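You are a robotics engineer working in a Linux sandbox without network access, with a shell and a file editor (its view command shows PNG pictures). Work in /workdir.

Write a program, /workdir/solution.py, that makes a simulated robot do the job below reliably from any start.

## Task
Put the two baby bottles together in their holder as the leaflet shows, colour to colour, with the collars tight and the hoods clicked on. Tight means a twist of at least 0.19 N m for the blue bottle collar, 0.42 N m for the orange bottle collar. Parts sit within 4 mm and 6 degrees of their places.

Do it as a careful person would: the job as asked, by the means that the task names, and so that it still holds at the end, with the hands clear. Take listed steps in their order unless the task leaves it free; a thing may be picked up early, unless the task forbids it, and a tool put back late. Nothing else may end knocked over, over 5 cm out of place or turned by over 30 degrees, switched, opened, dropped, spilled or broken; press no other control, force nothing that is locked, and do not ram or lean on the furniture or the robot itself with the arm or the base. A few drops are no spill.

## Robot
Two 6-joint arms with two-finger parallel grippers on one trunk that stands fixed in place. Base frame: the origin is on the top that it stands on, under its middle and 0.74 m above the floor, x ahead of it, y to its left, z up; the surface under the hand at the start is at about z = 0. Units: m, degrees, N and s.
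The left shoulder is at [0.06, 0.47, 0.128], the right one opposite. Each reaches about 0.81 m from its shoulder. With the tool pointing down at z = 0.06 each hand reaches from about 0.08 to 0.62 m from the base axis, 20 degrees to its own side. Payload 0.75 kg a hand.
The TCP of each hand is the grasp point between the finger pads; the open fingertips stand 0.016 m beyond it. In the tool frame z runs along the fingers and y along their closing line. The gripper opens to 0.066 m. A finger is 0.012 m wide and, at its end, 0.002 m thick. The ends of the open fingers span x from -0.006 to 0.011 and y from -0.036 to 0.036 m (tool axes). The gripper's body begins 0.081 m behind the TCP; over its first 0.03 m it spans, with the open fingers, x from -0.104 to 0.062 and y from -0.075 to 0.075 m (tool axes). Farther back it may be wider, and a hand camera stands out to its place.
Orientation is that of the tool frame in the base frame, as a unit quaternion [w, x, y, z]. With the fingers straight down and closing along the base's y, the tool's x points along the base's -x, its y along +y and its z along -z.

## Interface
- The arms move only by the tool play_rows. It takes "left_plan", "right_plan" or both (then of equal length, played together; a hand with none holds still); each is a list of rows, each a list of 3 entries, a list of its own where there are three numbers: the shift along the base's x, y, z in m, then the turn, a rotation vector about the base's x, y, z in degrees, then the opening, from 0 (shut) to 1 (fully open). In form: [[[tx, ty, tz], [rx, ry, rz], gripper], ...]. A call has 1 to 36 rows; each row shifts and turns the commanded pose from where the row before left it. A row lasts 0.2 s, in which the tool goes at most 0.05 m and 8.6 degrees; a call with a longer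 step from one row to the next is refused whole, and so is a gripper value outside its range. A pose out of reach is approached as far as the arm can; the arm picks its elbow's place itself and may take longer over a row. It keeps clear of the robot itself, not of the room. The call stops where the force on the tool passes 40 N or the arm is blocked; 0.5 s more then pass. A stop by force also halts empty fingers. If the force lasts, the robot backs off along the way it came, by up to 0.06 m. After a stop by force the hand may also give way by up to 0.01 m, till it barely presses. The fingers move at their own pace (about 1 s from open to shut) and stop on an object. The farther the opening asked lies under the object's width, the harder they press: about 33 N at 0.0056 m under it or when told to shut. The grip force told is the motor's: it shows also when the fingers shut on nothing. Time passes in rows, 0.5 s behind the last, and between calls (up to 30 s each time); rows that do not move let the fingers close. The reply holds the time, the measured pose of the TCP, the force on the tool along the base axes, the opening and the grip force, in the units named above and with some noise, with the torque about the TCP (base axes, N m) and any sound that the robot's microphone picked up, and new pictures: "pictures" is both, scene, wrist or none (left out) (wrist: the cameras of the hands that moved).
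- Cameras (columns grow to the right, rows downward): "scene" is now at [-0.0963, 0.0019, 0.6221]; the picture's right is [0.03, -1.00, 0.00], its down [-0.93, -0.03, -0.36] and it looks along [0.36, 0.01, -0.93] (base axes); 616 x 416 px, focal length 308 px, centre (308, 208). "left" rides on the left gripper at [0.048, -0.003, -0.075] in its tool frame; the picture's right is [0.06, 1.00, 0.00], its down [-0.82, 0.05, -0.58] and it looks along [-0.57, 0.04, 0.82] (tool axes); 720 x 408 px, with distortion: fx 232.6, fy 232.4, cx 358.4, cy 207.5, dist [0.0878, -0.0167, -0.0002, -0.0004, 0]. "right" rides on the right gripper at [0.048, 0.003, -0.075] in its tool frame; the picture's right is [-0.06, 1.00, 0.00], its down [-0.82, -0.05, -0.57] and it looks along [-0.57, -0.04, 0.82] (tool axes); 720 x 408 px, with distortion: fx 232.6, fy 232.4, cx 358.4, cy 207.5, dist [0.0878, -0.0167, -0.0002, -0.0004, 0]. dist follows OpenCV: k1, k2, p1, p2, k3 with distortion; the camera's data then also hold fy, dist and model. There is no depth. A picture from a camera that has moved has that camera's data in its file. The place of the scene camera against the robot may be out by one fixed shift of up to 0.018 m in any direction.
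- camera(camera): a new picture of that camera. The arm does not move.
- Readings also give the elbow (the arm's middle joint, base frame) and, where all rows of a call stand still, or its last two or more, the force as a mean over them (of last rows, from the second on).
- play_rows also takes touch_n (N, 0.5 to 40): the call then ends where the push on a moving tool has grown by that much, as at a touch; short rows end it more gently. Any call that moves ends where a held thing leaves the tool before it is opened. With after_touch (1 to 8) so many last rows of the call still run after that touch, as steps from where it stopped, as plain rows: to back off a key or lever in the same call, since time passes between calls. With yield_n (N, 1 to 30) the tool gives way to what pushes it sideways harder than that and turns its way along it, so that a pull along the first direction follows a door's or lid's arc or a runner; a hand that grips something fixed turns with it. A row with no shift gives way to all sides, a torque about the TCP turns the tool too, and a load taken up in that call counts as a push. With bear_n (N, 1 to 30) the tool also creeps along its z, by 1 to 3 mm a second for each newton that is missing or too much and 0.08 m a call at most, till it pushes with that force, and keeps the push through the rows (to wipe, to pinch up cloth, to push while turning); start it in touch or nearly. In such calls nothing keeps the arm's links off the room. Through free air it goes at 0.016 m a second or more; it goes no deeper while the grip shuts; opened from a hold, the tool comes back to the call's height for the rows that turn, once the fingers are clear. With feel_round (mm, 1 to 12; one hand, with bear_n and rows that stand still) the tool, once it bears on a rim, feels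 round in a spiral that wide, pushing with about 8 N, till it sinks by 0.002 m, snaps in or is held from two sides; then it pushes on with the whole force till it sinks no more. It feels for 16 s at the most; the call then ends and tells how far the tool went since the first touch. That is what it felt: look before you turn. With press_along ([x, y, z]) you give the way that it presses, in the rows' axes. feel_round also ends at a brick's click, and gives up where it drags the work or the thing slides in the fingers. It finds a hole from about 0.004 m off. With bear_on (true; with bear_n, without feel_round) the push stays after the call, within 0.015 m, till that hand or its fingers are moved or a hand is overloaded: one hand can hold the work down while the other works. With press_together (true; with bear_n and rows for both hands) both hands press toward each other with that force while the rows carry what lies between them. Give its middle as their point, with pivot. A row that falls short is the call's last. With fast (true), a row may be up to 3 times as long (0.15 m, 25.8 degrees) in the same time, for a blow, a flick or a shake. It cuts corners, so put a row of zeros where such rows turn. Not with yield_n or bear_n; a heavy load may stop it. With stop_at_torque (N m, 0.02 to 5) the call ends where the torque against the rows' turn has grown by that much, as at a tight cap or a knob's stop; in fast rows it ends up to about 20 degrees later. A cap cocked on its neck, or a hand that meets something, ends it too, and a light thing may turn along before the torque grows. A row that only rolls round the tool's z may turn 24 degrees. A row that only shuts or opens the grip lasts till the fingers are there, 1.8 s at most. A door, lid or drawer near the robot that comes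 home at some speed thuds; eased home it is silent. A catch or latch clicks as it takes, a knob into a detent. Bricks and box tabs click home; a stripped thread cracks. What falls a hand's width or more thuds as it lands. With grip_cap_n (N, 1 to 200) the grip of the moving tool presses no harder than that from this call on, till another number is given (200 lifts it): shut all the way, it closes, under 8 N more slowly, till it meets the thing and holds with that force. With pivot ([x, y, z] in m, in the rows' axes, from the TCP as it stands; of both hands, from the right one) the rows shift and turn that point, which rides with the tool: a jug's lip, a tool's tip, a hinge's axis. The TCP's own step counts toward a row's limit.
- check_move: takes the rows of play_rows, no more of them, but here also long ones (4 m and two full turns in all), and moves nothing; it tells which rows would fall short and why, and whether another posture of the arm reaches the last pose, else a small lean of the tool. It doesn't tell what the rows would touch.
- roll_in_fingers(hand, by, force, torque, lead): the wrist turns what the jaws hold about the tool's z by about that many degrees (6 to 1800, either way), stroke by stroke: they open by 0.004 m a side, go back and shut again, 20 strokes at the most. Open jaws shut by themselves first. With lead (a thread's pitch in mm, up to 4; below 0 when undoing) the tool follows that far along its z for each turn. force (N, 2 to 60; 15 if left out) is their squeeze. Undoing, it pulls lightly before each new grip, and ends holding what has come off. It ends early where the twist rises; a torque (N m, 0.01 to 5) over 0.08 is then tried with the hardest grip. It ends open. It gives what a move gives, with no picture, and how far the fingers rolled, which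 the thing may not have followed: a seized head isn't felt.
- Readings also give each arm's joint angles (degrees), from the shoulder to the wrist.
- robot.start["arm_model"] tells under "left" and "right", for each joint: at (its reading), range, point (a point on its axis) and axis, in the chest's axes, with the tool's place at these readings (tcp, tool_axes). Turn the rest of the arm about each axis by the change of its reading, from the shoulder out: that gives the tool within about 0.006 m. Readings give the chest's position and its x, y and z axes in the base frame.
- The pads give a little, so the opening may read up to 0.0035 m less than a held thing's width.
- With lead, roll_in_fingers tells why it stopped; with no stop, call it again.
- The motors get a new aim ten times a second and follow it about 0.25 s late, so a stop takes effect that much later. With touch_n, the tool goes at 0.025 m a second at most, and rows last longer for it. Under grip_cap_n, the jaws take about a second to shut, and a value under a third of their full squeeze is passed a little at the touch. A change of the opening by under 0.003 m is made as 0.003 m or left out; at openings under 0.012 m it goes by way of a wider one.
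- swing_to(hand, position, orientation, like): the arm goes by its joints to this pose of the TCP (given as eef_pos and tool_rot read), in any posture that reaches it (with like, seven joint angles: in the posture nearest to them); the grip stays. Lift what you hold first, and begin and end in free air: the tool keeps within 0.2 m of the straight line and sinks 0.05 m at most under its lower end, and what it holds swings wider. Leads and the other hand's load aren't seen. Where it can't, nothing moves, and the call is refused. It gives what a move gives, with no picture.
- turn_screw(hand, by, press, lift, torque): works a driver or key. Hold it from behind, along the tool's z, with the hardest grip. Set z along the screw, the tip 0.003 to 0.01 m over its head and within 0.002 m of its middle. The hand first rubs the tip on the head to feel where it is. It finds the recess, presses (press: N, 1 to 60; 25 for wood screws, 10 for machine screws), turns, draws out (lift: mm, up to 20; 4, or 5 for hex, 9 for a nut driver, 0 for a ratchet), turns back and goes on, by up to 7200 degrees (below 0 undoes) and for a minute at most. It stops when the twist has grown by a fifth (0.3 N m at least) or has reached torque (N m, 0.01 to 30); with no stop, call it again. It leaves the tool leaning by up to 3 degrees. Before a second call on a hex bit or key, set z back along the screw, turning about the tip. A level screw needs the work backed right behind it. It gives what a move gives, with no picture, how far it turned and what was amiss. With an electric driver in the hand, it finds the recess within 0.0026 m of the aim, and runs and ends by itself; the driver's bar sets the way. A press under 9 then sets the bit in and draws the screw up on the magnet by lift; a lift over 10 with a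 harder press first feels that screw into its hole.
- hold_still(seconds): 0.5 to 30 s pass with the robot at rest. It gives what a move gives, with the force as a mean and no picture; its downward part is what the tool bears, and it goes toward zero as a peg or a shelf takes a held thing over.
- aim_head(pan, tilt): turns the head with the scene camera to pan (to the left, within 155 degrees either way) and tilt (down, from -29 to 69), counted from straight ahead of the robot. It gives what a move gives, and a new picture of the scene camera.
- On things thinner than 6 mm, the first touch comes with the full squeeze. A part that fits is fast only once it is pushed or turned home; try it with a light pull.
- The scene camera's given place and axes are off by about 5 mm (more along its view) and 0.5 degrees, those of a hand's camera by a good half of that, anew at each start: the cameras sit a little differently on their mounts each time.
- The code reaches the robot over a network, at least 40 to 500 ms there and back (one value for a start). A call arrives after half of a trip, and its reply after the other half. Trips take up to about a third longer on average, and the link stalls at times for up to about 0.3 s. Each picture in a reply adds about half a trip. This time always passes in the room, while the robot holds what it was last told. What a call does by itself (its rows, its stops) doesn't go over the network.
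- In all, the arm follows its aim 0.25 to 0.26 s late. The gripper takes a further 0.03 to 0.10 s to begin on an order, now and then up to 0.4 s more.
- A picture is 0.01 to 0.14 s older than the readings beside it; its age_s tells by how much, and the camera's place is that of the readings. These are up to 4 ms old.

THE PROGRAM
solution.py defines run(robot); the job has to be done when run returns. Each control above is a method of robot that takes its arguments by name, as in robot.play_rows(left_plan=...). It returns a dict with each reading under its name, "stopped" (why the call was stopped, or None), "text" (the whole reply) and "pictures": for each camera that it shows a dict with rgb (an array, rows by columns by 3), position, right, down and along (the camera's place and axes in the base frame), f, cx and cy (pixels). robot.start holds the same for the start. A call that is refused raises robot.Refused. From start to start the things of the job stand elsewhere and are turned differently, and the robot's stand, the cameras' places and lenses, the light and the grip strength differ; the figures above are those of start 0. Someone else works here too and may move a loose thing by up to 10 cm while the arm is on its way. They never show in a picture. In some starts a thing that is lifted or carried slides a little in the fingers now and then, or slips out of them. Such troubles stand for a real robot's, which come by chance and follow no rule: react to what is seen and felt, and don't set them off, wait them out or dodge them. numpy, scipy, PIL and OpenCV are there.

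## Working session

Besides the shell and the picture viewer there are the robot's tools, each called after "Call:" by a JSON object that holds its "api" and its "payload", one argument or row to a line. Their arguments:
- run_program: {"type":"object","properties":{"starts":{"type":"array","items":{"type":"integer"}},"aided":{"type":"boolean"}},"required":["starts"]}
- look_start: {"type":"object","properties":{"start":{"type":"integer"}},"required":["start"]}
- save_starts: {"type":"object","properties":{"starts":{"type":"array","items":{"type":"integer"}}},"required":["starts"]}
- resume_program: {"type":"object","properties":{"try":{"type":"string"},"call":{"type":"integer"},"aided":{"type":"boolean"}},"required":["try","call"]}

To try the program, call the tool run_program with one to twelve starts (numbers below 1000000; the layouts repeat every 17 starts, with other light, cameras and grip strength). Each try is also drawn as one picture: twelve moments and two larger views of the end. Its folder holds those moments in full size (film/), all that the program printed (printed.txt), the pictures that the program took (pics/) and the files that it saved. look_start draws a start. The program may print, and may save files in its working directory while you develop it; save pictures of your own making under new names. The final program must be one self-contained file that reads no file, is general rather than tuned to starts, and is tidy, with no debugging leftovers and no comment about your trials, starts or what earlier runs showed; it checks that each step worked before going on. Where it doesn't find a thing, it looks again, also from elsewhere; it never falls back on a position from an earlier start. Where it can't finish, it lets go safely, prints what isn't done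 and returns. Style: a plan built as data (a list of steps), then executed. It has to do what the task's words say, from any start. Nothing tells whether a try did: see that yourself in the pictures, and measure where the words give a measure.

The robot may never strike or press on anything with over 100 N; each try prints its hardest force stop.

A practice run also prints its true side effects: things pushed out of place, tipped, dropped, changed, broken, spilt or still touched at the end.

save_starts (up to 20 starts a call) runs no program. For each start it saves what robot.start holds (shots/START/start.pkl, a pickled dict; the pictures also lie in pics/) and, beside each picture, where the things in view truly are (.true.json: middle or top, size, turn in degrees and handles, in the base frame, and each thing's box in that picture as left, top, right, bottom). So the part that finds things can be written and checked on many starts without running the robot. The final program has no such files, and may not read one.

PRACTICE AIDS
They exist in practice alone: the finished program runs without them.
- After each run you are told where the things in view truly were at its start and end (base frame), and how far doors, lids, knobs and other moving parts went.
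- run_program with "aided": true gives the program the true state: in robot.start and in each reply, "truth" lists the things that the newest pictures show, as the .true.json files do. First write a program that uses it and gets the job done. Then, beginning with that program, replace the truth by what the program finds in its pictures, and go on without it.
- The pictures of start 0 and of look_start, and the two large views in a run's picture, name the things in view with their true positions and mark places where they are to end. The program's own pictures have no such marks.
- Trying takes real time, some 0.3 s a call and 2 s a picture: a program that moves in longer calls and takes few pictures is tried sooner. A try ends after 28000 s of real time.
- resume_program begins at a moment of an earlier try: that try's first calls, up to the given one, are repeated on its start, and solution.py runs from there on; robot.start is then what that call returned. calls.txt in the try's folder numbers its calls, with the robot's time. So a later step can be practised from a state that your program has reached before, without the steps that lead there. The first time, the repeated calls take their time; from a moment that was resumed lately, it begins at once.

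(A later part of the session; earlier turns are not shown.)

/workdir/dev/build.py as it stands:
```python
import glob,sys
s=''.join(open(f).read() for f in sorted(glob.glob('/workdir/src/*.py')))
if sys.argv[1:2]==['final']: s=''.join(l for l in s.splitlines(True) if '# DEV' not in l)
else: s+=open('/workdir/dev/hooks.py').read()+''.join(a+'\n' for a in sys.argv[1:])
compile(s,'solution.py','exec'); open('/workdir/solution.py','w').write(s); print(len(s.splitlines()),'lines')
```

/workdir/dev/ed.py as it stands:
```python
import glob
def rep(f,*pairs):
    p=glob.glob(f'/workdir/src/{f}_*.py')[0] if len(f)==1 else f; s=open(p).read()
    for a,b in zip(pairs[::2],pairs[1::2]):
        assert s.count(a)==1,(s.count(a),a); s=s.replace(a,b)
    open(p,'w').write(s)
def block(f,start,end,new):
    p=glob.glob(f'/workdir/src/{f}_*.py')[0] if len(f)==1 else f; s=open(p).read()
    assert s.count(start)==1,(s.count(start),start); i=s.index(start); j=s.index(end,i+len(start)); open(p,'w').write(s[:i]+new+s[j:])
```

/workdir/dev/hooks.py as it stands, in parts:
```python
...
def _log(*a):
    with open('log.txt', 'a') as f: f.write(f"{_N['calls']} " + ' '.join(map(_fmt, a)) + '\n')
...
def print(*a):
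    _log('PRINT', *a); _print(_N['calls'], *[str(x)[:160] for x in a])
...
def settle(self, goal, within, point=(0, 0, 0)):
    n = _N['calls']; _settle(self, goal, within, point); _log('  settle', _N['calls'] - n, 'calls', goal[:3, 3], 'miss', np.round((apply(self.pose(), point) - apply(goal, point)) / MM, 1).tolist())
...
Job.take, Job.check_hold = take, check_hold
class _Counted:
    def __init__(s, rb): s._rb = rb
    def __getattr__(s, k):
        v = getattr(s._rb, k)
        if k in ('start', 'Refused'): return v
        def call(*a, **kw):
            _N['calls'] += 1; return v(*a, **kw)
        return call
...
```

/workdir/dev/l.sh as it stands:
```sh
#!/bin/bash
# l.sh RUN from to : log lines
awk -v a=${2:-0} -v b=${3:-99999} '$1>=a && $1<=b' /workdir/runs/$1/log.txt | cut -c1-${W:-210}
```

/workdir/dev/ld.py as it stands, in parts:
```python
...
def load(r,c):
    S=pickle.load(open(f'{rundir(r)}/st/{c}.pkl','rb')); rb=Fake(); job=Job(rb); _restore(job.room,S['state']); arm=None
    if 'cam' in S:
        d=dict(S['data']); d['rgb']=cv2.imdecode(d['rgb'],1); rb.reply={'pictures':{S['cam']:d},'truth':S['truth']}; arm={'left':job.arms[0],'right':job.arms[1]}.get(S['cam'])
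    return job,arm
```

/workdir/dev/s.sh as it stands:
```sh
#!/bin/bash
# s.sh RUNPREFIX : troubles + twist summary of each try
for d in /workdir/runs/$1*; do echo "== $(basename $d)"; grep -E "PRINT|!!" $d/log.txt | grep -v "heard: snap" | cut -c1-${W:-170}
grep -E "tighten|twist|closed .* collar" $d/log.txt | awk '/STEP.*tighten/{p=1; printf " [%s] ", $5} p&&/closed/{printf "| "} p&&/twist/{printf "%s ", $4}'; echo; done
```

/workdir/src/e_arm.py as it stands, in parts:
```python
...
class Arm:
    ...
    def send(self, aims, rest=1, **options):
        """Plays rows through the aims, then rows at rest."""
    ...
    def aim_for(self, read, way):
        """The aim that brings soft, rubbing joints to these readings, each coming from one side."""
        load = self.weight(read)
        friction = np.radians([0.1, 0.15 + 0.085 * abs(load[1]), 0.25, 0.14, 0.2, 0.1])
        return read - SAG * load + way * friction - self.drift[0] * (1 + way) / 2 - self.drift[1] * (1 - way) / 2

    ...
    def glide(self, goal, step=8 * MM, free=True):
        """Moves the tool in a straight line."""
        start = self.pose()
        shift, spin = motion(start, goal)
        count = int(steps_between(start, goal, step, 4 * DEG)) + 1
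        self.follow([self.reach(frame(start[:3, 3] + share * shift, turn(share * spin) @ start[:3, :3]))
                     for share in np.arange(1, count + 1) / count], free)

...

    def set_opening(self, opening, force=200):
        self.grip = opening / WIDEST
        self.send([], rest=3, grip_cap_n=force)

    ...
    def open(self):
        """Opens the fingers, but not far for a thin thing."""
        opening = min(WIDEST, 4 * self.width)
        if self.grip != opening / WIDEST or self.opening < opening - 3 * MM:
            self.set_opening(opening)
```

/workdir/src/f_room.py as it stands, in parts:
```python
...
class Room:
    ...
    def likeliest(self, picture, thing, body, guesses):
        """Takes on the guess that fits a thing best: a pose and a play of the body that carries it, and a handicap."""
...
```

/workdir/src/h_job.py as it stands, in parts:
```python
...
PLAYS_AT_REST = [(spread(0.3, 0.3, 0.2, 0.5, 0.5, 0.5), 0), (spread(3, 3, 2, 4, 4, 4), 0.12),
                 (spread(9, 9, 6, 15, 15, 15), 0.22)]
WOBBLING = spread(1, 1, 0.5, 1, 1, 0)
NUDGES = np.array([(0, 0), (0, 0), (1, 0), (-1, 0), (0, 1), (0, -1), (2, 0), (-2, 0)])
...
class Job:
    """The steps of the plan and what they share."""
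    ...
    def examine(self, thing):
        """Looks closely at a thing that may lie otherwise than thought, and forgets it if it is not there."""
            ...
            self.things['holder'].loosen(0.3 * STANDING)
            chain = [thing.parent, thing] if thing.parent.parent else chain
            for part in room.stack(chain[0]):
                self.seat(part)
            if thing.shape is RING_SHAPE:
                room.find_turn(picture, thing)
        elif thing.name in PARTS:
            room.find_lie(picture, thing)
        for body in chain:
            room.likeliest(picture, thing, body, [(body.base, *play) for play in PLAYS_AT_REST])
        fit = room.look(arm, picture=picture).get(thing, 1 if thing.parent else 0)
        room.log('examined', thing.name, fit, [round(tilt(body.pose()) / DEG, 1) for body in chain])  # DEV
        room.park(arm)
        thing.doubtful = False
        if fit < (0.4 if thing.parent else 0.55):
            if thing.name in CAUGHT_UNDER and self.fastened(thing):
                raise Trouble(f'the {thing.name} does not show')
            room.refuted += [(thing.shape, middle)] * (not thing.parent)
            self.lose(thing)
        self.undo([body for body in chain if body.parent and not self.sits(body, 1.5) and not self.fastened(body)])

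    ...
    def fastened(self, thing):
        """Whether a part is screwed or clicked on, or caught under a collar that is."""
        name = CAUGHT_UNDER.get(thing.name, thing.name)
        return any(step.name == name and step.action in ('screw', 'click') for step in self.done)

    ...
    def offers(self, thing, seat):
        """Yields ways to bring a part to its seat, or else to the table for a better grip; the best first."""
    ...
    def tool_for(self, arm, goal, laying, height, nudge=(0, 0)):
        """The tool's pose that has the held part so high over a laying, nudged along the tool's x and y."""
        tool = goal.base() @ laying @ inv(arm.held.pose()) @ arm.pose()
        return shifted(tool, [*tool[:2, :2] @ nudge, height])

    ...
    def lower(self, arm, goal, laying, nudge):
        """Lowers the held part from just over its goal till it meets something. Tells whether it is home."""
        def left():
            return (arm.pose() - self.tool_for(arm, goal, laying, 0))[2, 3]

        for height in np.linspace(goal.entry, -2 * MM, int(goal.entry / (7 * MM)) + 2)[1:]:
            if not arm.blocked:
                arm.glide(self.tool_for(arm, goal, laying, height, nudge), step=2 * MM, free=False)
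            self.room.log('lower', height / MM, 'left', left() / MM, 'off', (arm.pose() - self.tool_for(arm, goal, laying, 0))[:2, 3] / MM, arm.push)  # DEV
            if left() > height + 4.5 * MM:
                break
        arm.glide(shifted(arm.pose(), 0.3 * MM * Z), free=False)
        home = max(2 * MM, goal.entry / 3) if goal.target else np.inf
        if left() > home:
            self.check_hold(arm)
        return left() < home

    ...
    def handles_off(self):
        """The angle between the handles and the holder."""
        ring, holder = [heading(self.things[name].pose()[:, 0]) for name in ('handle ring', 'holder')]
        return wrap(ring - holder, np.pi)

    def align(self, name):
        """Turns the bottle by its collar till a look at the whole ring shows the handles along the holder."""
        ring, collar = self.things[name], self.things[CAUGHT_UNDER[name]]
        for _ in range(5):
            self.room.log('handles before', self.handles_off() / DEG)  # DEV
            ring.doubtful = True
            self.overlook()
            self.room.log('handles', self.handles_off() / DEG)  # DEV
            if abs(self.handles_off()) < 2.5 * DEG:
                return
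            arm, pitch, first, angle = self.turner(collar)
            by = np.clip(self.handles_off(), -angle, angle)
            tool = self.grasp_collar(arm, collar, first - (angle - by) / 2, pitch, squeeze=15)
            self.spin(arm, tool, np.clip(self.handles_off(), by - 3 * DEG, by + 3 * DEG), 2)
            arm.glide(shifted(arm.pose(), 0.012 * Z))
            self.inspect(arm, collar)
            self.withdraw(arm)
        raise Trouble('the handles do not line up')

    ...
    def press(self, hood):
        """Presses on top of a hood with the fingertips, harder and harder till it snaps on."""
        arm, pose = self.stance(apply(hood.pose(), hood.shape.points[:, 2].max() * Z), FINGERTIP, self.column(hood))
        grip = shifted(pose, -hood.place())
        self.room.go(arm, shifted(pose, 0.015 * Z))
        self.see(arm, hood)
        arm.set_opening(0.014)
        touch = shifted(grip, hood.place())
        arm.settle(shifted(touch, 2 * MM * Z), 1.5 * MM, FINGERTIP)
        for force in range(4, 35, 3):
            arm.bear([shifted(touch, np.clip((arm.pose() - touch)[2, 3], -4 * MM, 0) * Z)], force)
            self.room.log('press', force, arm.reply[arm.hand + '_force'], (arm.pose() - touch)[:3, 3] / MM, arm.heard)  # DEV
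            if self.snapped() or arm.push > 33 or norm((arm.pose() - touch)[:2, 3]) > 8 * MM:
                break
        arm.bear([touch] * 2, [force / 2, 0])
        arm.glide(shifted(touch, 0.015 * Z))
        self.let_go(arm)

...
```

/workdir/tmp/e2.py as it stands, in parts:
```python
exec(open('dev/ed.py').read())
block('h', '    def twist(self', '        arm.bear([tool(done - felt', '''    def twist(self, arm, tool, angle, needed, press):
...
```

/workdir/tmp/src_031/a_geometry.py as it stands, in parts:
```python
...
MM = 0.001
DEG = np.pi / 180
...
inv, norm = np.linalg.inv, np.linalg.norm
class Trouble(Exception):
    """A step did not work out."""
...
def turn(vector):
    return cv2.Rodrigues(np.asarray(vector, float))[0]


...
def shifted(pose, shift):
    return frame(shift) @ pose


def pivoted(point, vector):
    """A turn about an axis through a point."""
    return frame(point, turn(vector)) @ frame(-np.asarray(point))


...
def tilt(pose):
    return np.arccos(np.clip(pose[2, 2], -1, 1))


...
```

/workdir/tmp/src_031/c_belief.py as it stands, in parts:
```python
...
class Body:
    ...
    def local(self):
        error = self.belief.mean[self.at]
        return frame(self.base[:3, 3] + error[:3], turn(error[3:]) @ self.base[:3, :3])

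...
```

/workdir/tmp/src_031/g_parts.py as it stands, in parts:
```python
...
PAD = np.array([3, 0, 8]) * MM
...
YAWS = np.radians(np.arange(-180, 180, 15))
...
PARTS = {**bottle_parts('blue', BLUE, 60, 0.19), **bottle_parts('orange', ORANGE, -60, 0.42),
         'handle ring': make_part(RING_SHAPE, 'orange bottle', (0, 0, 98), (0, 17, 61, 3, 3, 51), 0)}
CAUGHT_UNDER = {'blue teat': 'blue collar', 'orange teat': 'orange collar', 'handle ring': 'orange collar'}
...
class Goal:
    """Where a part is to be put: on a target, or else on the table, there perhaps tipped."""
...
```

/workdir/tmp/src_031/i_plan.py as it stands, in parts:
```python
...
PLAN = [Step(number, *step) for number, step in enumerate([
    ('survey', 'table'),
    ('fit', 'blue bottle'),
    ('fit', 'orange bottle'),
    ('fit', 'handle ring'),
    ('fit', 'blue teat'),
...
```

```bash
cd /workdir; cp -r src tmp/src_032; W=230 dev/l.sh 032_start121 545 624
```

```text
546     guess orange hood 0.3 0.90 t0.2 /1 [-1.8, -2.0, 0.9]
546 look right n=2 ohood 0.99 [-1.8, -2.0, 0.9] t0.2/1; hring 0.98 [-1.4, -1.4, -0.2] t0.2/0 yaw-0.0 
548   settle 2 calls [0.161, -0.01, 0.185] miss [-0.4, 0.5, -1.1]
549   settle 1 calls [0.161, -0.01, 0.155] miss [-0.7, -0.1, 1.2]
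550     guess orange hood 0.3 0.81 t0.4 /0 [-1.3, -1.4, 0.2]
550     guess orange hood 4 0.82 t0.6 /0 [-1.3, -1.4, 0.2]
550 look right n=2 ohood 0.90 [-1.3, -1.4, 0.1] t0.4/0; hring 0.97 [-1.5, -1.4, -0.1] t0.2/0 yaw-0.0 
552   settle 2 calls [0.16, -0.01, 0.152] miss [-0.0, -0.5, 1.0]
553 lower -2 left -0.2465 off [0.2, 0.8] 6.3
555     guess orange hood 0.3 0.80 t0.4 /0 [-2.0, -1.9, -0.1]
555     guess orange hood 4 0.83 t0.5 /0 [-2.0, -1.9, -0.0]
555 look right n=3 ohood 0.90 [-2.0, -1.9, -0.1] t0.4/0; hring 0.98 [-1.7, -1.4, -0.2] t0.3/0 yaw-0.0 
556   settle 1 calls [0.16, -0.01, 0.155] miss [-0.2, 1.4, 0.3]
557     guess orange hood 0.3 0.82 t0.4 /0 [-2.4, -1.1, 0.3]
557     guess orange hood 4 0.82 t0.5 /0 [-2.4, -1.1, 0.3]
557 look right n=3 ohood 0.90 [-2.4, -1.1, 0.2] t0.4/0; hring 0.99 [-1.7, -1.4, -0.2] t0.4/0 yaw-0.0 
558   settle 1 calls [0.16, -0.01, 0.152] miss [-0.0, 0.5, 1.1]
559 lower -2 left -0.2461 off [-0.185, 0.597] 12.1
561     guess orange hood 0.3 0.81 t0.9 /0 [-2.1, -2.1, 0.7]
561     guess orange hood 4 0.83 t0.9 /0 [-2.1, -2.1, 0.8]
561 look right n=3 ohood 0.90 [-2.1, -2.1, 0.8] t0.9/0; hring 0.95 [-1.7, -1.3, -0.3] t0.4/0 yaw-0.0 
562   settle 1 calls [0.16, -0.01, 0.155] miss [0.0, -0.1, 1.5]
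563     guess orange hood 0.3 0.82 t0.8 /0 [-2.3, -1.3, 0.4]
563     guess orange hood 4 0.86 t0.9 /0 [-2.3, -1.3, 0.5]
563 look right n=3 ohood 0.92 [-2.3, -1.3, 0.4] t0.8/0; hring 1.00 [-1.6, -1.3, -0.3] t0.4/0 yaw0.0 
564   settle 1 calls [0.161, -0.011, 0.152] miss [0.2, 0.3, 0.7]
565 lower -2 left 0.01014 off [0.331, -0.131] 5.8
567     guess orange hood 0.3 0.82 t0.7 /0 [-1.4, -1.3, -0.4]
567     guess orange hood 4 0.83 t0.8 /0 [-1.4, -1.3, -0.3]
567 look right n=3 ohood 0.91 [-1.5, -1.3, -0.4] t0.7/0; hring 0.94 [-1.8, -1.2, -0.3] t0.4/0 yaw-0.0 
568   settle 1 calls [0.16, -0.01, 0.155] miss [-0.1, 0.1, 0.1]
569     guess orange hood 0.3 0.85 t0.6 /1 [-1.6, -2.1, -0.0]
569     guess orange hood 4 0.86 t0.8 /1 [-1.6, -2.1, 0.1]
569 look right n=3 ohood 0.92 [-1.6, -2.1, -0.0] t0.6/1; hring 1.00 [-1.8, -1.2, -0.3] t0.4/0 yaw-0.0 
571   settle 2 calls [0.159, -0.009, 0.152] miss [-0.1, 0.5, 0.7]
572 lower -2 left -0.09577 off [-0.4, 1.1] 8.1
574     guess orange hood 0.3 0.82 t1.0 /1 [-2.1, -1.6, 1.0]
574     guess orange hood 4 0.84 t1.1 /1 [-2.1, -1.6, 1.1]
574 look right n=3 ohood 0.91 [-2.1, -1.6, 1.0] t1.0/1; hring 1.00 [-1.7, -1.1, -0.4] t0.4/0 yaw-0.0 
575   settle 1 calls [0.16, -0.009, 0.155] miss [-0.5, 0.1, 1.9]
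576     guess orange hood 0.3 0.87 t0.8 /1 [-2.2, -1.1, 0.9]
576     guess orange hood 4 0.87 t1.1 /1 [-2.2, -1.1, 1.0]
576 look right n=3 ohood 0.93 [-2.2, -1.1, 0.9] t0.8/1; hring 0.96 [-1.6, -1.1, -0.4] t0.4/0 yaw-0.0 
577   settle 1 calls [0.159, -0.011, 0.152] miss [0.3, -0.1, 0.8]
578 lower -2 left 0.2871 off [-0.483, -0.005] 11.5
580     guess orange hood 0.3 0.82 t1.0 /1 [-1.7, -2.4, 0.9]
580     guess orange hood 4 0.84 t1.1 /1 [-1.7, -2.4, 1.0]
580 look right n=3 ohood 0.90 [-1.4, -1.6, 0.7] t1.1/1; hring 1.00 [-2.1, -0.9, -0.4] t0.4/0 yaw0.1 
581   settle 1 calls [0.16, -0.008, 0.155] miss [-0.7, 0.3, 1.3]
582     guess orange hood 0.3 0.85 t0.6 /1 [-1.4, -1.7, 0.2]
582     guess orange hood 4 0.91 t1.3 /1 [-1.4, -1.7, 0.4]
582 look right n=3 ohood 0.95 [-1.4, -1.7, 0.2] t0.7/1; hring 0.99 [-2.0, -0.7, -0.4] t0.4/0 yaw0.1 
589   settle 7 calls [0.161, -0.007, 0.152] miss [-0.7, 0.3, -0.2]
590 lower -2 left 2.036 off [0.3, 2.1] 5.2
592     guess orange hood 0.3 0.38 t1.2 /3 [-2.1, -1.6, 0.3]
592     guess orange hood 4 0.80 t1.7 /3 [-1.8, -0.9, 2.0]
592     guess orange hood 8 0.92 t7.2 /3 [-1.9, -0.9, 3.2]
592 look right n=4 ohood 0.93 [-1.8, -0.9, 2.0] t1.7/3; hring 1.00 [-2.0, -0.8, -0.3] t0.4/0 yaw0.1 
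593   settle 1 calls [0.16, -0.009, 0.153] miss [-0.2, 0.6, 0.2]
594     guess orange hood 0.3 0.84 t1.4 /4 [-1.9, -1.4, 1.5]
594     guess orange hood 4 0.90 t2.7 /4 [-1.9, -1.4, 1.8]
594 look right n=3 ohood 0.95 [-1.9, -1.4, 1.5] t1.4/4; hring 0.93 [-2.0, -0.7, -0.3] t0.4/0 yaw0.1 
595   settle 1 calls [0.163, -0.011, 0.15] miss [-0.0, -0.0, 0.3]
596 lower -2 left 0.2791 off [3.5, -2.3] 10.3
599 look right n=5 ohood 0.05 [-12.6, 6.1, 1.3] t0.6/21; hring 0.61 [-2.0, -0.8, -0.3] t0.4/0 yaw-0.8; bhood 1.00 [-1.4, -0.2, -0.2] t0.3/0; bcoll 1.00 [-1.2, 0.0, -0.6] t0.4/0 
600 look right n=6 ohood 0.96 [-1.6, -0.5, 1.8] t4.9/21; hring 0.99 [-1.9, -0.7, -0.3] t0.4/0 yaw-0.8; bhood 1.00 [-1.4, -0.1, -0.2] t0.3/0; bcoll 1.00 [-1.2, 0.1, -0.6] t0.4/0 
601 confirm orange hood [9.8, -4.9, 1.9] 4.879
601 PRINT Trying to fit the orange hood: the orange hood does not sit right
602 STEP 16 fit orange hood pics 138 t 1167 cpu 85.9
602 go right [0.3, -0.43, 0.268] allowed 0 corners 2  ends 0.01666 0.1672
604 look scene n=7  
605 go right [0.159, -0.081, 0.235] allowed 0 corners 2  ends 0.1675 0.07712
608     guess orange hood 0.3 0.07 t0.3 /21 [-11.1, 5.3, 1.4]
608     guess orange hood 3 0.07 t0.6 /21 [-11.2, 5.1, 1.3]
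608     guess orange hood 9 0.07 t0.9 /21 [-11.0, 4.9, 1.2]
608     guess orange hood 0.3 0.08 t0.3 /21 [-11.1, 5.3, 1.4]
608     guess orange hood 3 0.06 t0.3 /21 [-11.0, 5.3, 1.4]
608     guess orange hood 9 0.06 t0.3 /21 [-11.0, 5.3, 1.4]
608 look right n=8 ohood 0.09 [-11.1, 5.3, 1.4] t0.3/21 
608 examined orange hood 0.09259 [np.float64(0.3), np.float64(0.3)]
608 go right [0.3, -0.43, 0.268] allowed 0 corners 2  ends 0.07614 0.1672
609 go left [0.2, 0.35, 0.228] allowed 0 corners 2  ends 0.1685 0.2247
612 look left n=1  UNKNOWN ohood
612 go right [0.2, -0.35, 0.228] allowed 0 corners 2  ends 0.1667 0.2247
615 look right n=1  UNKNOWN ohood
615 go left [0.3, 0.43, 0.268] allowed 0 corners 2  ends 0.2249 0.1672
616 go right [0.3, -0.43, 0.268] allowed 0 corners 2  ends 0.2246 0.1672
618 look scene n=8 oteat 0.00; ocoll 0.25 UNKNOWN ohood
619 go right [0.148, -0.074, 0.219] allowed 0 corners 2  ends 0.1672 0.0825
622     guess orange teat 0.3 0.00 t0.2
622     guess orange teat 3 0.00 t0.2
622     guess orange teat 9 0.00 t8.9
622     guess orange teat 0.3 0.00 t0.2
622     guess orange teat 3 0.00 t0.2
622     guess orange teat 9 0.00 t0.2
622 look right n=9 oteat 0.00; ocoll 0.38 [-0.8, -1.5, 0.6] t0.2/0; hold 0.65; mug 0.70 UNKNOWN ohood
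622 examined orange teat 0 [np.float64(0.2), np.float64(0.2)]
622 go right [0.3, -0.43, 0.268] allowed 0 corners 2  ends 0.08143 0.1672
623 PRINT Trying to fit the orange hood: the orange teat does not show
624 STEP 16 fit orange hood pics 144 t 1227 cpu 92.03
```

```bash
cd /workdir && W=170 dev/l.sh 032_start121 478 524 | grep -v "guess\|settle\| go " ; python3 - <<'EOF'
import pickle,numpy as np
np.set_printoptions(precision=2,suppress=True,linewidth=200)
L=pickle.load(open('/workdir/runs/032_start121/log.pkl','rb'))
for c,h,aim,read,pose,r in L:
    if 551<=c<=560 and h=='right': print(c,'aim',np.degrees(aim)[1:5],'read-aim',np.degrees(read-aim),'z',round(pose[2,3]*1000,1),r['right_force'])
EOF
```

```text
478 look left n=6 bhood 0.78 [-1.2, -0.2, 0.2] t0.5/0; bcoll 0.89 [-1.2, -1.8, 0.2] t1.3/0 
481 look left n=6 bhood 0.85 [-1.1, 0.2, 0.5] t1.1/1; bcoll 0.76 [-1.5, -1.9, 0.5] t1.7/0; oteat 0.86 [-2.0, -0.5, -0.4] t0.2/0; ocoll 1.00 [-1.9, -0.5, 0.5] t0.2/0 
483 lower -2 left 0.9646 off [-0.0, -1.7] 12.7
486 look left n=7 bhood 0.63 [-1.8, 1.8, 0.5] t3.8/8; bcoll 0.70 [-1.3, -1.9, 0.9] t2.2/0; oteat 0.82 [-2.0, -0.5, -0.4] t0.2/0; ocoll 1.00 [-1.9, -0.5, 0.5] t0.2/0; hrin
487 confirm blue hood [0.1, -0.7, 2.3] 1.832
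487 STEP 15 click blue hood pics 114 t 988.5 cpu 72.01
490 look left n=8 bhood 0.56 [-1.6, 2.2, -0.2] t2.7/8 
493 press 4 [-0.8, -0.6, 2.1] [0.5, -0.1, 1.2] 
494 press 7 [-0.1, -0.3, 5.9] [0.7, -0.1, 1.1] 
495 press 10 [0.0, -1.2, 10.2] [1.0, -0.2, 0.9] 
496 press 13 [0.7, 0.0, 12.5] [0.8, 0.2, 0.9] 
497 press 16 [3.5, -7.6, 20.4] [0.9, -0.2, 0.9] 
498 press 19 [2.8, -6.3, 22.9] [0.9, -0.1, 0.8] 
499 press 22 [1.6, -6.3, 26.1] [0.9, 0.1, 0.7] 
500 press 25 [1.3, -7.2, 30.6] [0.8, -0.0, 0.3] 
501 press 28 [0.5, -0.1, 26.8] [1.2, 0.7, 0.3] 
502 press 31 [-0.5, 1.5, 28.6] [1.2, 0.3, 0.2] 
503    !! ['stopped in row 3 (left hand): the force on the tool passed its limit at 40 N (the readings are from after the stop); the commanded pose is now the measured on
503 PRINT Trying to click the blue hood: stopped in row 3 (left hand): the force on the tool passed its limit at 40 N (the readings are from after the stop); the commande
506 STEP 15 click blue hood pics 115 t 1014 cpu 72.43
509 look left n=7 bhood 0.09 [-0.6, -3.7, 0.8] t2.7/0 
510 look left n=7 bhood 0.71 [-1.3, 0.4, 0.3] t1.1/0 
513 press 4 [-0.1, 2.4, 1.3] [-0.6, 0.2, 1.7] 
514 press 7 [0.1, -0.1, 4.6] [-0.535, 0.228, 0.11] 
515 press 10 [0.3, -3.6, 9.1] [-0.5, 0.3, -1.5] 
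516 press 13 [0.5, -2.2, 13.4] [-0.5, 0.3, -1.8] 
517 press 16 [-0.3, 1.0, 14.4] [-0.4, 0.2, -1.9] 
518 press 19 [0.3, -2.9, 20.9] [-0.4, 0.2, -2.0] 
519    !! ['heard: snap']
519 press 22 [0.9, -3.9, 24.1] [-0.9, 0.4, -2.8] heard: snap
522 STEP 16 fit orange hood pics 117 t 1033 cpu 73.1
524 look scene n=9 bhood 0.32 
551 aim [25.14 67.09 -5.29 90.74] read-aim [ 0.03  0.83  0.38  0.03  0.19 -0.05] z 153.1 [-0.2, -0.2, -0.2]
552 aim [24.79 67.09 -5.37 90.6 ] read-aim [ 0.03  1.15  0.39 -0.01  0.17  0.06] z 153.5 [-0.9, -3.9, -3.9]
553 aim [25.96 68.91 -5.21 88.83] read-aim [ 0.13  0.56 -0.54 -0.17  0.63 -0.25] z 144.0 [1.1, 2.3, 6.3]
554 aim [25.32 67.64 -5.37 89.51] read-aim [ 0.03  1.17 -0.09 -0.    0.71 -0.03] z 148.5 [-2.6, -9.1, -4.4]
556 aim [24.61 66.59 -5.3  91.09] read-aim [ 0.    1.75 -0.1   0.08  0.31  0.03] z 155.1 [2.2, 9.1, 0.5]
558 aim [24.51 67.33 -5.4  90.45] read-aim [ 0.02  1.53 -0.    0.11  0.25 -0.12] z 153.4 [0.4, 6.4, -1.5]
559 aim [25.86 69.19 -5.43 88.6 ] read-aim [ 0.04  0.31 -0.27  0.14  0.32 -0.27] z 143.9 [1.9, 10.1, 12.1]
560 aim [24.93 68.32 -5.31 88.88] read-aim [-0.    1.21  0.1   0.05  0.3  -0.01] z 146.7 [0.7, 7.0, 1.3]
```

```bash
cd /workdir && cat > dev/lowers.py <<'EOF'
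# last 'lower' line of each lowering: left, sideways, rise in the easing move; and how many lowerings per step
import sys,glob,re,pickle,collections,numpy as np
S=collections.defaultdict(list); many=[]
for run in sys.argv[1:]:
  for d in sorted(glob.glob(f'/workdir/runs/{run}_start*')):
    Z={c:p[2,3]*1000 for c,h,a,r,p,_ in pickle.load(open(d+'/log.pkl','rb'))}
    L=open(d+'/log.txt').read().split('\n'); n=0
    for i,l in enumerate(L):
        w=l.split()
        if ' STEP ' in l or ' offer ' in l:
            if n>1: many.append(f'{d[14:]}:{name}x{n}')
            n=0
            if ' STEP ' in l: name=w[5]
            else: seat='goal None' in l
        if len(w)>1 and w[1]=='lower' and ' lower ' not in L[i+1] and seat:
            off=np.linalg.norm(eval(re.findall(r'\[.*\]',l)[0])); c=int(w[0]); n+=1
            S[name].append((float(w[4]),off,Z.get(c+1,np.nan)-Z.get(c,np.nan)))
np.set_printoptions(precision=1,suppress=True)
for k,v in S.items():
    v=np.array(v); print(k,len(v),*[f'{n} {np.nanpercentile(v[:,i],[0,10,50,90,97,100])}' for i,n in enumerate(('left','off','rise'))])
print(many)
EOF
python3 dev/lowers.py 029 031 032; grep -h " press " runs/0{29,31,32}_*/log.txt | grep "snap" | awk '{print $3}' | sort -n | uniq -c | tr '\n' ';'; python3 dev/relyaw.py 032
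```

```text
bottle 56 left [-1.  -0.6  0.2  1.1  2.   3.2] off [0.1 0.3 0.6 1.2 1.6 1.7] rise [-0.3  0.   0.1  0.3  0.5  1.2]
ring 31 left [-0.6 -0.2  0.2  0.9  9.3 10.3] off [0.3 0.3 0.6 1.3 2.9 3.1] rise [-0.1 -0.1  0.2  0.7  0.9  2.4]
teat 68 left [-1.8 -1.  -0.4  0.3  0.6  3.2] off [0.1 0.3 0.8 1.9 2.6 5. ] rise [-0.   0.1  0.5  2.9  4.   5. ]
collar 59 left [-0.7 -0.3  0.1  0.5  0.7  0.9] off [0.1 0.4 0.7 1.5 2.  2.3] rise [-0.1  0.1  0.3  1.2  2.2  3.4]
hood 71 left [-1.5 -0.6 -0.1  0.6  1.   2. ] off [0.1 0.3 1.  1.6 2.1 4.2] rise [-0.   0.2  0.5  2.9  3.5  4.5]
['029_start12:teatx2', '029_start19:hoodx3', '029_start20:hoodx2', '029_start24:teatx2', '029_start25:hoodx2', '029_start33:teatx3', '029_start33:hoodx2', '031_start103:teatx2', '031_start103:hoodx2', '032_start115:hoodx2', '032_start116:hoodx2', '032_start119:ringx4', '032_start119:collarx2', '032_start120:hoodx2', '032_start121:hoodx7', '032_start122:teatx8']
      3 13;      6 16;     19 19;     21 22;      6 25;start112  blue screwed -10.5 tight -1.0  orange screwed -3.0 tight -1.5
start113  blue screwed 0.0 tight 0.0  orange screwed -2.5 tight 0.5
start114  blue screwed -9.0 tight 0.0  orange screwed -31.0 tight -3.0
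start115  blue screwed -8.0 tight 0.0  orange screwed -3.5 tight -0.5
start116  blue screwed -11.0 tight 1.0  orange screwed -6.5 tight -1.0
start117  blue screwed -12.0 tight 0.0  orange screwed -25.0 tight -8.5
start118  blue screwed -12.0 tight -0.5  orange screwed -52.0 tight -3.0
start119  blue screwed -9.0 tight -0.5  orange screwed -1.5 tight 3.0
start120  blue screwed -8.3 tight -0.5  orange screwed -0.5 tight 2.0
start121  blue screwed -11.0 tight 0.5  orange screwed -6.0 tight 7.5
start122  blue screwed -11.5 tight 0.5  orange screwed -6.0 tight -1.5
start128  blue screwed -9.0 tight -4.5  orange screwed -36.3 tight -2.5
```

```bash
cd /workdir && dev/s.sh 032 | grep -v PRINT | paste - - | sed 's/== 032_start//; s/ 0\./ ./g' | cut -c1-330; python3 - <<'EOF'
import pickle,glob,re
for s in (117,121):
  d=f'/workdir/runs/032_start{s}'
  F=sorted(int(re.findall(r'(\d+)\.pkl',f)[0]) for f in glob.glob(d+'/st/[0-9]*.pkl'))
  last=None;o=[]
  for c in F:
    T={t['name']:t for t in pickle.load(open(f'{d}/st/{c}.pkl','rb'))['truth']}
    a,b=T.get('orange bottle collar'),T.get('orange baby bottle')
    if a and b and .11<a['centre'][2]<.15:
        v=((a['yaw']-b['yaw'])%360,a['centre'][2],a['tilt'])
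        if v!=last: o.append(f'{c}:{v}'); last=v
  print(s,*o)
EOF
grep "twist\|steadier" runs/032_start117/log.txt | tail -22 | cut -c1-130
```

```text
112	 [blue] | .34 .42 .4 .44 .41 .57 .6  [orange] | .65 .86 .81 
113	 [blue] | .72 .78 .71  [orange] | .61 .74 .63 .83 .74 .73 
114	65    !! ['stopped in row 10 (right hand): the held thing left the tool; the commanded pose is now the measured one']
 [blue] | .37 .4 .43 .41 .37 .41 .65 .63  [orange] | .08 .1 .11 .03 .32 .51 .55 .64 .7 .73 .73 .82 | 	115
 [blue] | .34 .38 .41 .36 .74 .76  [orange] | .67 .72 .77 .72 .82 	116
 [blue] | .35 .37 .45 .41 .4 .42 .47 .71  [orange] | .63 .68 .73 .77 .64 .78 .73 .74 	117
 [blue] | .34 .4 .38 .38 .41 .39 .4 .55 .59  [orange] | .07 .05 .08 .45 .56 .68 .84 .89 	118
 [blue] | .37 .38 .45 .48 .4 .44 .42 .68  [orange] | .04 .08 .05 .05 .09 .11 .07 .11 .23 | .39 .57 .59 .75 .68 .84 	119
 [blue] | .32 .37 .34 .38 .44 .68 .65  [orange] | .69 .68 .55 .6 .71 .74 .69 .75 .66 .76 .68 .7 .63 | 	120
 [blue] | .4 .42 .38 .44 .43 .78  [orange] | .62 .7 .7 .78 .65 .88 | 	121
503    !! ['stopped in row 3 (left hand): the force on the tool passed its limit at 40 N (the readings are from after the stop); the commanded pose is now the measured on	 [blue] | .32 .47 .44 .47 .43 .4 .31 .68 .7  [orange] | .45 .49 .62 .67 .76 .57 .86 .64 .82 
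122	 [blue] | .36 .31 .37 .41 .42 .39 .61 .58  [orange] | .57 .67 .76 .71 .83 
128	 [blue] | .31 .3 .28 .27 .29 .31 .33 .37 .22 .31 .29 .28 .32 .31 .29 .25 .29 .33 .3 | .3 .27 .31 .3 .34 .24 .3 .28 .33 .28 .27 .31 .32 .35 .29 .26 .29 .28  [orange] | 0 .05 .05 .09 .23 .48 .51 .61 .74 .63 .82 .66 .77 | 
117 259:(206.0, 0.138, 0) 266:(206.0, 0.126, 0) 285:(332.0, 0.124, 0) 294:(98.0, 0.121, 0) 302:(223.0, 0.119, 0) 325:(235.0, 0.119, 0) 443:(215.0, 0.118, 0) 524:(214.0, 0.118, 0)
121 294:(29.0, 0.14, 1) 301:(29.0, 0.126, 0) 320:(139.0, 0.124, 0) 331:(248.0, 0.121, 0) 339:(35.0, 0.118, 0) 449:(22.0, 0.118, 0) 574:(21.0, 0.118, 0)
356 steadier 3.668 left -60 75 [10.0, 124.3, 80.0]
381   twist 3.61 0.34 j6 0.3238 other -0.3 F [3.57, 11.55, 8.27] [198.8, 30.6, 130.8]
382   twist 5.844 0.4 j6 0.3743 other -0.36 F [4.33, 13.86, 10.55] [198.5, 30.5, 130.6]
383   twist 7.735 0.38 j6 0.4714 other -0.36 F [3.05, 10.33, 7.55] [198.7, 30.5, 130.5]
384   twist 9.74 0.38 j6 0.512 other -0.35 F [3.34, 10.41, 8.11] [198.8, 30.5, 130.5]
385   twist 11.75 0.41 j6 0.4648 other -0.37 F [3.96, 14.11, 10.37] [198.7, 30.4, 130.6]
386   twist 13.58 0.39 j6 0.4577 other -0.35 F [2.62, 8.14, 7.76] [198.7, 30.4, 130.6]
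387   twist 15.53 0.4 j6 0.4862 other -0.37 F [2.32, 7.82, 7.21] [198.7, 30.3, 130.5]
388   twist 17.42 0.55 j6 0.6075 other -0.39 F [2.4, 6.69, 7.29] [198.4, 30.1, 130.5]
389   twist 17.72 0.59 j6 0.6429 other -0.43 F [0.32, -0.1, 4.5] [198.3, 30.1, 130.6]
400 steadier 6.048 right 60 75 [20.0, -26.3, 100.0]
430   twist 4.927 0.07 j6 -0.05387 other -0.15 F [3.37, -12.67, 11.11] [196.2, -89.3, 130.1]
431   twist 9.855 0.05 j6 -0.03526 other -0.22 F [3.64, -14.58, 11.22] [196.3, -89.2, 130.1]
432   twist 14.78 0.08 j6 -0.1572 other -0.25 F [3.7, -14.59, 10.82] [196.2, -89.0, 130.1]
433   twist 19.71 0.45 j6 -0.4904 other -0.43 F [0.95, -8.28, 8.31] [197.6, -89.1, 130.4]
434   twist 22.63 0.56 j6 -0.5725 other -0.38 F [-1.05, -1.39, 6.84] [198.1, -88.2, 130.3]
435   twist 24.92 0.68 j6 -0.7239 other -0.57 F [2.01, -9.99, 11.21] [199.0, -88.1, 130.2]
436   twist 26.53 0.84 j6 -0.857 other -0.7 F [1.02, -7.6, 9.08] [199.4, -88.1, 130.3]
437   twist 26.83 0.89 j6 -0.8128 other -0.75 F [0.31, -6.8, 8.34] [199.6, -87.9, 130.6]
```

```bash
cd /workdir && python3 - <<'EOF'
import re,pickle
for s,name in ((122,'teat'),(119,'ring')):
    d=f'/workdir/runs/032_start{s}'; Z={c:p[2,3]*1000 for c,h,a,r,p,_ in pickle.load(open(d+'/log.pkl','rb'))}
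    L=open(d+'/log.txt').read().split('\n'); on=False
    for i,l in enumerate(L):
        if ' STEP ' in l: on=name in l and 'fit' in l
        if on and ' lower ' in l and ' lower ' not in L[i+1]:
            c=int(l.split()[0]); nxt=next(x for x in L[i:] if ' look ' in x)
            print(l[:60],'rise %.1f'%(Z.get(c+1,0)-Z[c]),'|',nxt[:140])
EOF
```

```text
152 lower -2 left 0.09388 off [0.1, -0.8] 10.2 rise 1.5 | 155 look left n=7 bteat 0.98 [2.6, 2.6, -0.2] t0.3/0; hring 0.98 [2.3, 2.0, -0.1] t0.2/0 yaw-0.6; bbott 1.00 [2.6, 2.7, -0.4] t0.2/0 
181 lower -2 left -0.1593 off [0.2, -2.5] 10.7 rise 2.9 | 183 look left n=5 oteat 0.96 [2.1, 3.3, -0.3] t1.0/0; hring 0.99 [2.3, 2.7, -0.2] t0.5/1 yaw-0.6; obott 0.83 [1.3, 2.5, -0.3] t0.4/1 
188 lower -2 left 0.3124 off [-0.2, -1.8] 9.3 rise 3.0 | 190 look left n=5 oteat 0.97 [2.1, 3.2, 0.3] t0.7/1; hring 0.98 [2.2, 2.7, -0.2] t0.5/0 yaw0.4; obott 0.90 [2.3, 3.5, -0.3] t0.4/0 
195 lower -2 left 0.1994 off [-0.603, -0.025] 5.9 rise 3.3 | 197 look left n=5 oteat 0.94 [2.4, 3.4, 0.5] t0.4/0; hring 0.99 [2.4, 3.0, -0.2] t0.5/0 yaw0.4; obott 0.93 [1.5, 2.8, -0.2] t0.4/0 
207 lower -2 left 0.4817 off [0.9, -2.6] 1.6 rise 3.6 | 209 look left n=5 oteat 0.92 [2.3, 4.7, 0.5] t0.7/0; hring 0.99 [1.6, 3.5, -0.2] t0.5/1 yaw-0.5; obott 0.86 [1.6, 3.3, -0.2] t0.4/1 
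214 lower -2 left 0.5699 off [1.6, -1.1] 6.9 rise 3.0 | 216 look left n=5 oteat 0.94 [2.0, 4.1, -0.0] t0.7/0; hring 0.99 [1.7, 3.6, -0.2] t0.5/0 yaw-0.4; obott 0.87 [1.8, 3.3, -0.2] t0.4/0 
222 lower -2 left 0.6192 off [-1.2, -1.7] 7.6 rise 2.5 | 224 look left n=5 oteat 0.97 [2.0, 3.6, 1.1] t0.4/1; hring 0.98 [2.6, 2.7, -0.1] t0.5/0 yaw-0.4; obott 0.93 [1.7, 3.4, -0.2] t0.4/0 
230 lower -2 left 3.245 off [-0.0, 1.3] 4.1 rise 2.7 | 232 look left n=5 oteat 0.85 [2.1, 4.2, 1.2] t0.8/8; hring 0.98 [2.7, 2.7, -0.1] t0.5/0 yaw-0.3; obott 0.97 [1.8, 3.3, -0.2] t0.4/0 
237 lower -2 left 1.722 off [0.7, -5.0] 8.3 rise 1.3 | 239 look left n=5 oteat 0.91 [2.2, 4.7, 0.4] t0.8/1; hring 0.95 [1.9, 4.0, -0.1] t0.5/1 yaw-0.4; obott 0.87 [2.0, 3.7, -0.2] t0.4/1 
121 lower 4.333 left 10.32 off [-1.1, 2.9] 11.6 rise -0.1 | 123 look right n=8 hring 0.94 [-3.6, 0.1, 0.2] t1.2/2 yaw-0.4; ocoll 0.68 
129 lower 4.333 left 9.179 off [-1.4, 2.5] 11.7 rise -0.1 | 131 look right n=8 hring 0.89 [-3.4, -0.3, 0.2] t1.2/4 yaw-0.2 
136 lower 4.333 left 8.868 off [-1.3, 0.1] 14.4 rise 0.0 | 138 look right n=8 hring 0.90 [-3.5, -0.4, 0.0] t1.3/3 yaw-0.4 
146 lower -2 left 0.3147 off [-0.7, 2.8] 9.7 rise 0.2 | 149 look right n=9 hring 0.98 [-3.3, -0.1, -0.5] t0.5/0 yaw0.1; obott 0.63 [-2.4, -0.8, -0.6] t0.5/0; hold 0.74 [-3.8, -0.3, 0.0] t0.5/0 
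```

```bash
cd /workdir && cat > tmp/e3.py <<'EOF'
exec(open('dev/ed.py').read())
rep('e', '''    def set_opening(self''', '''    def relax(self):
        """Slowly stops pushing. Gives how far the hand has risen with that."""
        height = self.pose()[2, 3]
        self.send(np.linspace(self.aim, self.aim_for(self.read, np.zeros(6)), 7)[1:], rest=2)
        return self.pose()[2, 3] - height

    def set_opening(self''')
rep('h', '''        arm.glide(shifted(arm.pose(), 0.3 * MM * Z), free=False)
        home = max(2 * MM, goal.entry / 3) if goal.target else np.inf
''', '''        rebound = max(arm.relax() - 0.7 * MM, 0)
        home = max(2 * MM, goal.entry / 3) + rebound if goal.target else np.inf
''',
'''        for body in chain:
            room.likeliest(picture, thing, body, [(body.base, *play) for play in PLAYS_AT_REST])
''', '''        for body in chain:
            guesses = [(body.base, *play) for play in PLAYS_AT_REST]
            if body is not chain[0]:
                guesses += [(body.base @ cocking, PLAYS_AT_REST[1][0], 0.25) for cocking in COCKINGS]
            room.likeliest(picture, thing, body, guesses)
''',
'''WOBBLING = ''', '''COCKINGS = [pivoted(-0.01 * Z, angle * DEG * turn(yaw * Z) @ X) for angle in (12, 24) for yaw in YAWS[::3]]
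WOBBLING = ''',
'''        if fit < (0.4 if thing.parent else 0.55):
            if thing.name in CAUGHT_UNDER and self.fastened(thing):
                raise Trouble(f'the {thing.name} does not show')
''', '''        caught = thing.name in CAUGHT_UNDER and self.fastened(thing)
        if fit < (0.4 if thing.parent else 0.55) and not caught:
''',
"for force in range(4, 35, 3):", "for force in range(4, 32, 3):",
"arm.push > 33 or", "arm.push > 31 or")
EOF
python3 tmp/e3.py && python3 dev/build.py && cat dev/ld.py && cat > tmp/t1.py <<'EOF'
exec(open('dev/ld.py').read())
import time
job,arm=load('032_start121',608)
job.room.go=lambda *a:None; job.room.park=lambda *a:None; job.stance=lambda *a:(arm,None)
job.done={s for s in PLAN if s.number<16}
t=job.things['orange hood']; t0=time.process_time()
try: job.examine(t)
except Trouble as e: print('T',e)
print(time.process_time()-t0, t.known, t.local()[:3,3]/MM, tilt(t.local())/DEG)
part=PARTS[t.name]; seat=Goal(job.things[part.on], part.seat + part.rest * Z, 0, part.entry - part.rest, part.clear - part.rest)
r=next(job.offers(t,seat),None); print(r and (r[0],r[1].hand,180-tilt(r[2])/DEG,r[3] is seat))
EOF
export OMP_NUM_THREADS=1 OPENBLAS_NUM_THREADS=1; python3 tmp/t1.py | cut -c1-160
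```

```text
2030 lines
# load program offline with hooks
import glob,sys,os,pickle
for f in sorted(glob.glob('/workdir/src/*.py'))+['/workdir/dev/hooks.py']: exec(compile(open(f).read(),f,'exec'))
OFFLINE=True; print=_print; _log=lambda *a: print(*map(_fmt,a))
exec(open('/workdir/dev/vt.py').read().split("shapes_par.py').read())")[1])
class Fake:
    class Refused(Exception): pass
    def __init__(s): s.start=pickle.load(open('/workdir/shots/0/start.pkl','rb'))
    def camera(s,camera): return s.reply
    def check_move(s,**k): return {'text':''}
def rundir(r): return glob.glob(f'/workdir/runs/{r}*' if '_' not in r else f'/workdir/runs/{r}')[0]
def load(r,c):
    S=pickle.load(open(f'{rundir(r)}/st/{c}.pkl','rb')); rb=Fake(); job=Job(rb); _restore(job.room,S['state']); arm=None
    if 'cam' in S:
        d=dict(S['data']); d['rgb']=cv2.imdecode(d['rgb'],1); rb.reply={'pictures':{S['cam']:d},'truth':S['truth']}; arm={'left':job.arms[0],'right':job.arms[1]}.get(S['cam'])
    return job,arm
    guess orange hood 0.3 0.07 t0.3 /21 [-11.1, 5.3, 1.4]
    guess orange hood 3 0.07 t0.6 /21 [-11.2, 5.1, 1.3]
    guess orange hood 9 0.07 t0.9 /21 [-11.0, 4.9, 1.2]
    guess orange hood 0.3 0.08 t0.3 /21 [-11.1, 5.3, 1.4]
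    guess orange hood 3 0.06 t0.3 /21 [-11.0, 5.3, 1.4]
    guess orange hood 9 0.06 t0.3 /21 [-11.0, 5.3, 1.4]
    guess orange hood 3 0.04 t11.7 /21 [-17.7, 6.0, 0.8]
    guess orange hood 3 0.01 t11.9 /21 [-16.3, 1.1, 0.7]
    guess orange hood 3 0.10 t12.1 /21 [-11.8, -1.3, 0.7]
    guess orange hood 3 0.83 t17.3 /21 [-0.9, -1.5, 0.1]
    guess orange hood 3 0.92 t17.7 /21 [-0.4, -0.8, -1.1]
    guess orange hood 3 0.07 t12.1 /21 [-6.0, 9.5, 0.7]
    guess orange hood 3 0.05 t11.9 /21 [-10.3, 11.9, 0.7]
    guess orange hood 3 0.05 t11.7 /21 [-15.2, 10.5, 0.8]
    guess orange hood 3 0.03 t23.7 /21 [-24.0, 6.8, -1.3]
    guess orange hood 3 0.04 t23.9 /21 [-21.3, -2.8, -1.3]
    guess orange hood 3 0.07 t24.1 /21 [-12.6, -7.6, -1.4]
    guess orange hood 3 0.89 t19.9 /21 [-0.9, -1.4, 0.4]
    guess orange hood 3 0.92 t20.9 /21 [-0.2, -0.1, -2.2]
    guess orange hood 3 0.57 t24.5 /21 [0.2, 3.1, -4.2]
    guess orange hood 3 0.02 t23.8 /21 [-9.6, 18.2, -1.3]
    guess orange hood 3 0.02 t23.7 /21 [-19.2, 15.5, -1.3]
look right n=9  
examined orange hood 0.9767 [np.float64(0.2), np.float64(21.1)]
6.309772551 True [  3.82  -3.45 114.21] 20.877419769759374
(np.float64(0.3953708222579868), 'right', np.float64(10.000000000000028), True)
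```

```bash
cd /workdir && cat > tmp/e4.py <<'EOF'
exec(open('dev/ed.py').read())
rep('h', '''        thing.doubtful = False
        caught = thing.name in CAUGHT_UNDER and self.fastened(thing)
        if fit < (0.4 if thing.parent else 0.55) and not caught:
''', '''        thing.doubtful = bool(fit < (0.4 if thing.parent else 0.55))
        if thing.doubtful and not (thing.name in CAUGHT_UNDER and self.fastened(thing)):
''',
"if abs(self.handles_off()) < 2.5 * DEG:", "if abs(self.handles_off()) < 2.5 * DEG and not ring.doubtful:")
rep('/workdir/dev/hooks.py', 'class _Counted:', '''COCK = {}
_lower = Job.lower
def lower(self, arm, goal, laying, nudge):
    D = COCK.get(int(round(self.robot.start['left_eef_pos'][0] * 1e4)), {})
    if goal.target and arm.held.name in D:
        n = np.array(D.pop(arm.held.name)) * MM
        arm.settle(self.tool_for(arm, goal, laying, goal.entry + 1.5 * MM, n), MM, PAD); _log('DEV cock'); return True
    return _lower(self, arm, goal, laying, nudge)
Job.lower = lower
class _Counted:''')
EOF
python3 tmp/e4.py; K=$(python3 -c "
import pickle
k=[int(round(pickle.load(open(f'shots/{n}/start.pkl','rb'))['left_eef_pos'][0]*1e4)) for n in (27,28,29,30,31,32)]
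D=[{'blue hood':(0,6),'orange hood':(6,0)},{'blue teat':(0,6),'orange teat':(9,0)},{'blue collar':(0,5),'orange collar':(-5,0)},{'handle ring':(0,5),'orange hood':(0,-5)},{'blue bottle':(0,5),'orange teat':(-4,3)},{'handle ring':(7,0),'blue hood':(-4,0)}]
print(repr(dict(zip(k,D))))"); python3 dev/build.py "TRIES=dict.fromkeys(TRIES,5)" "COCK=$K"
```

```text
2040 lines
```

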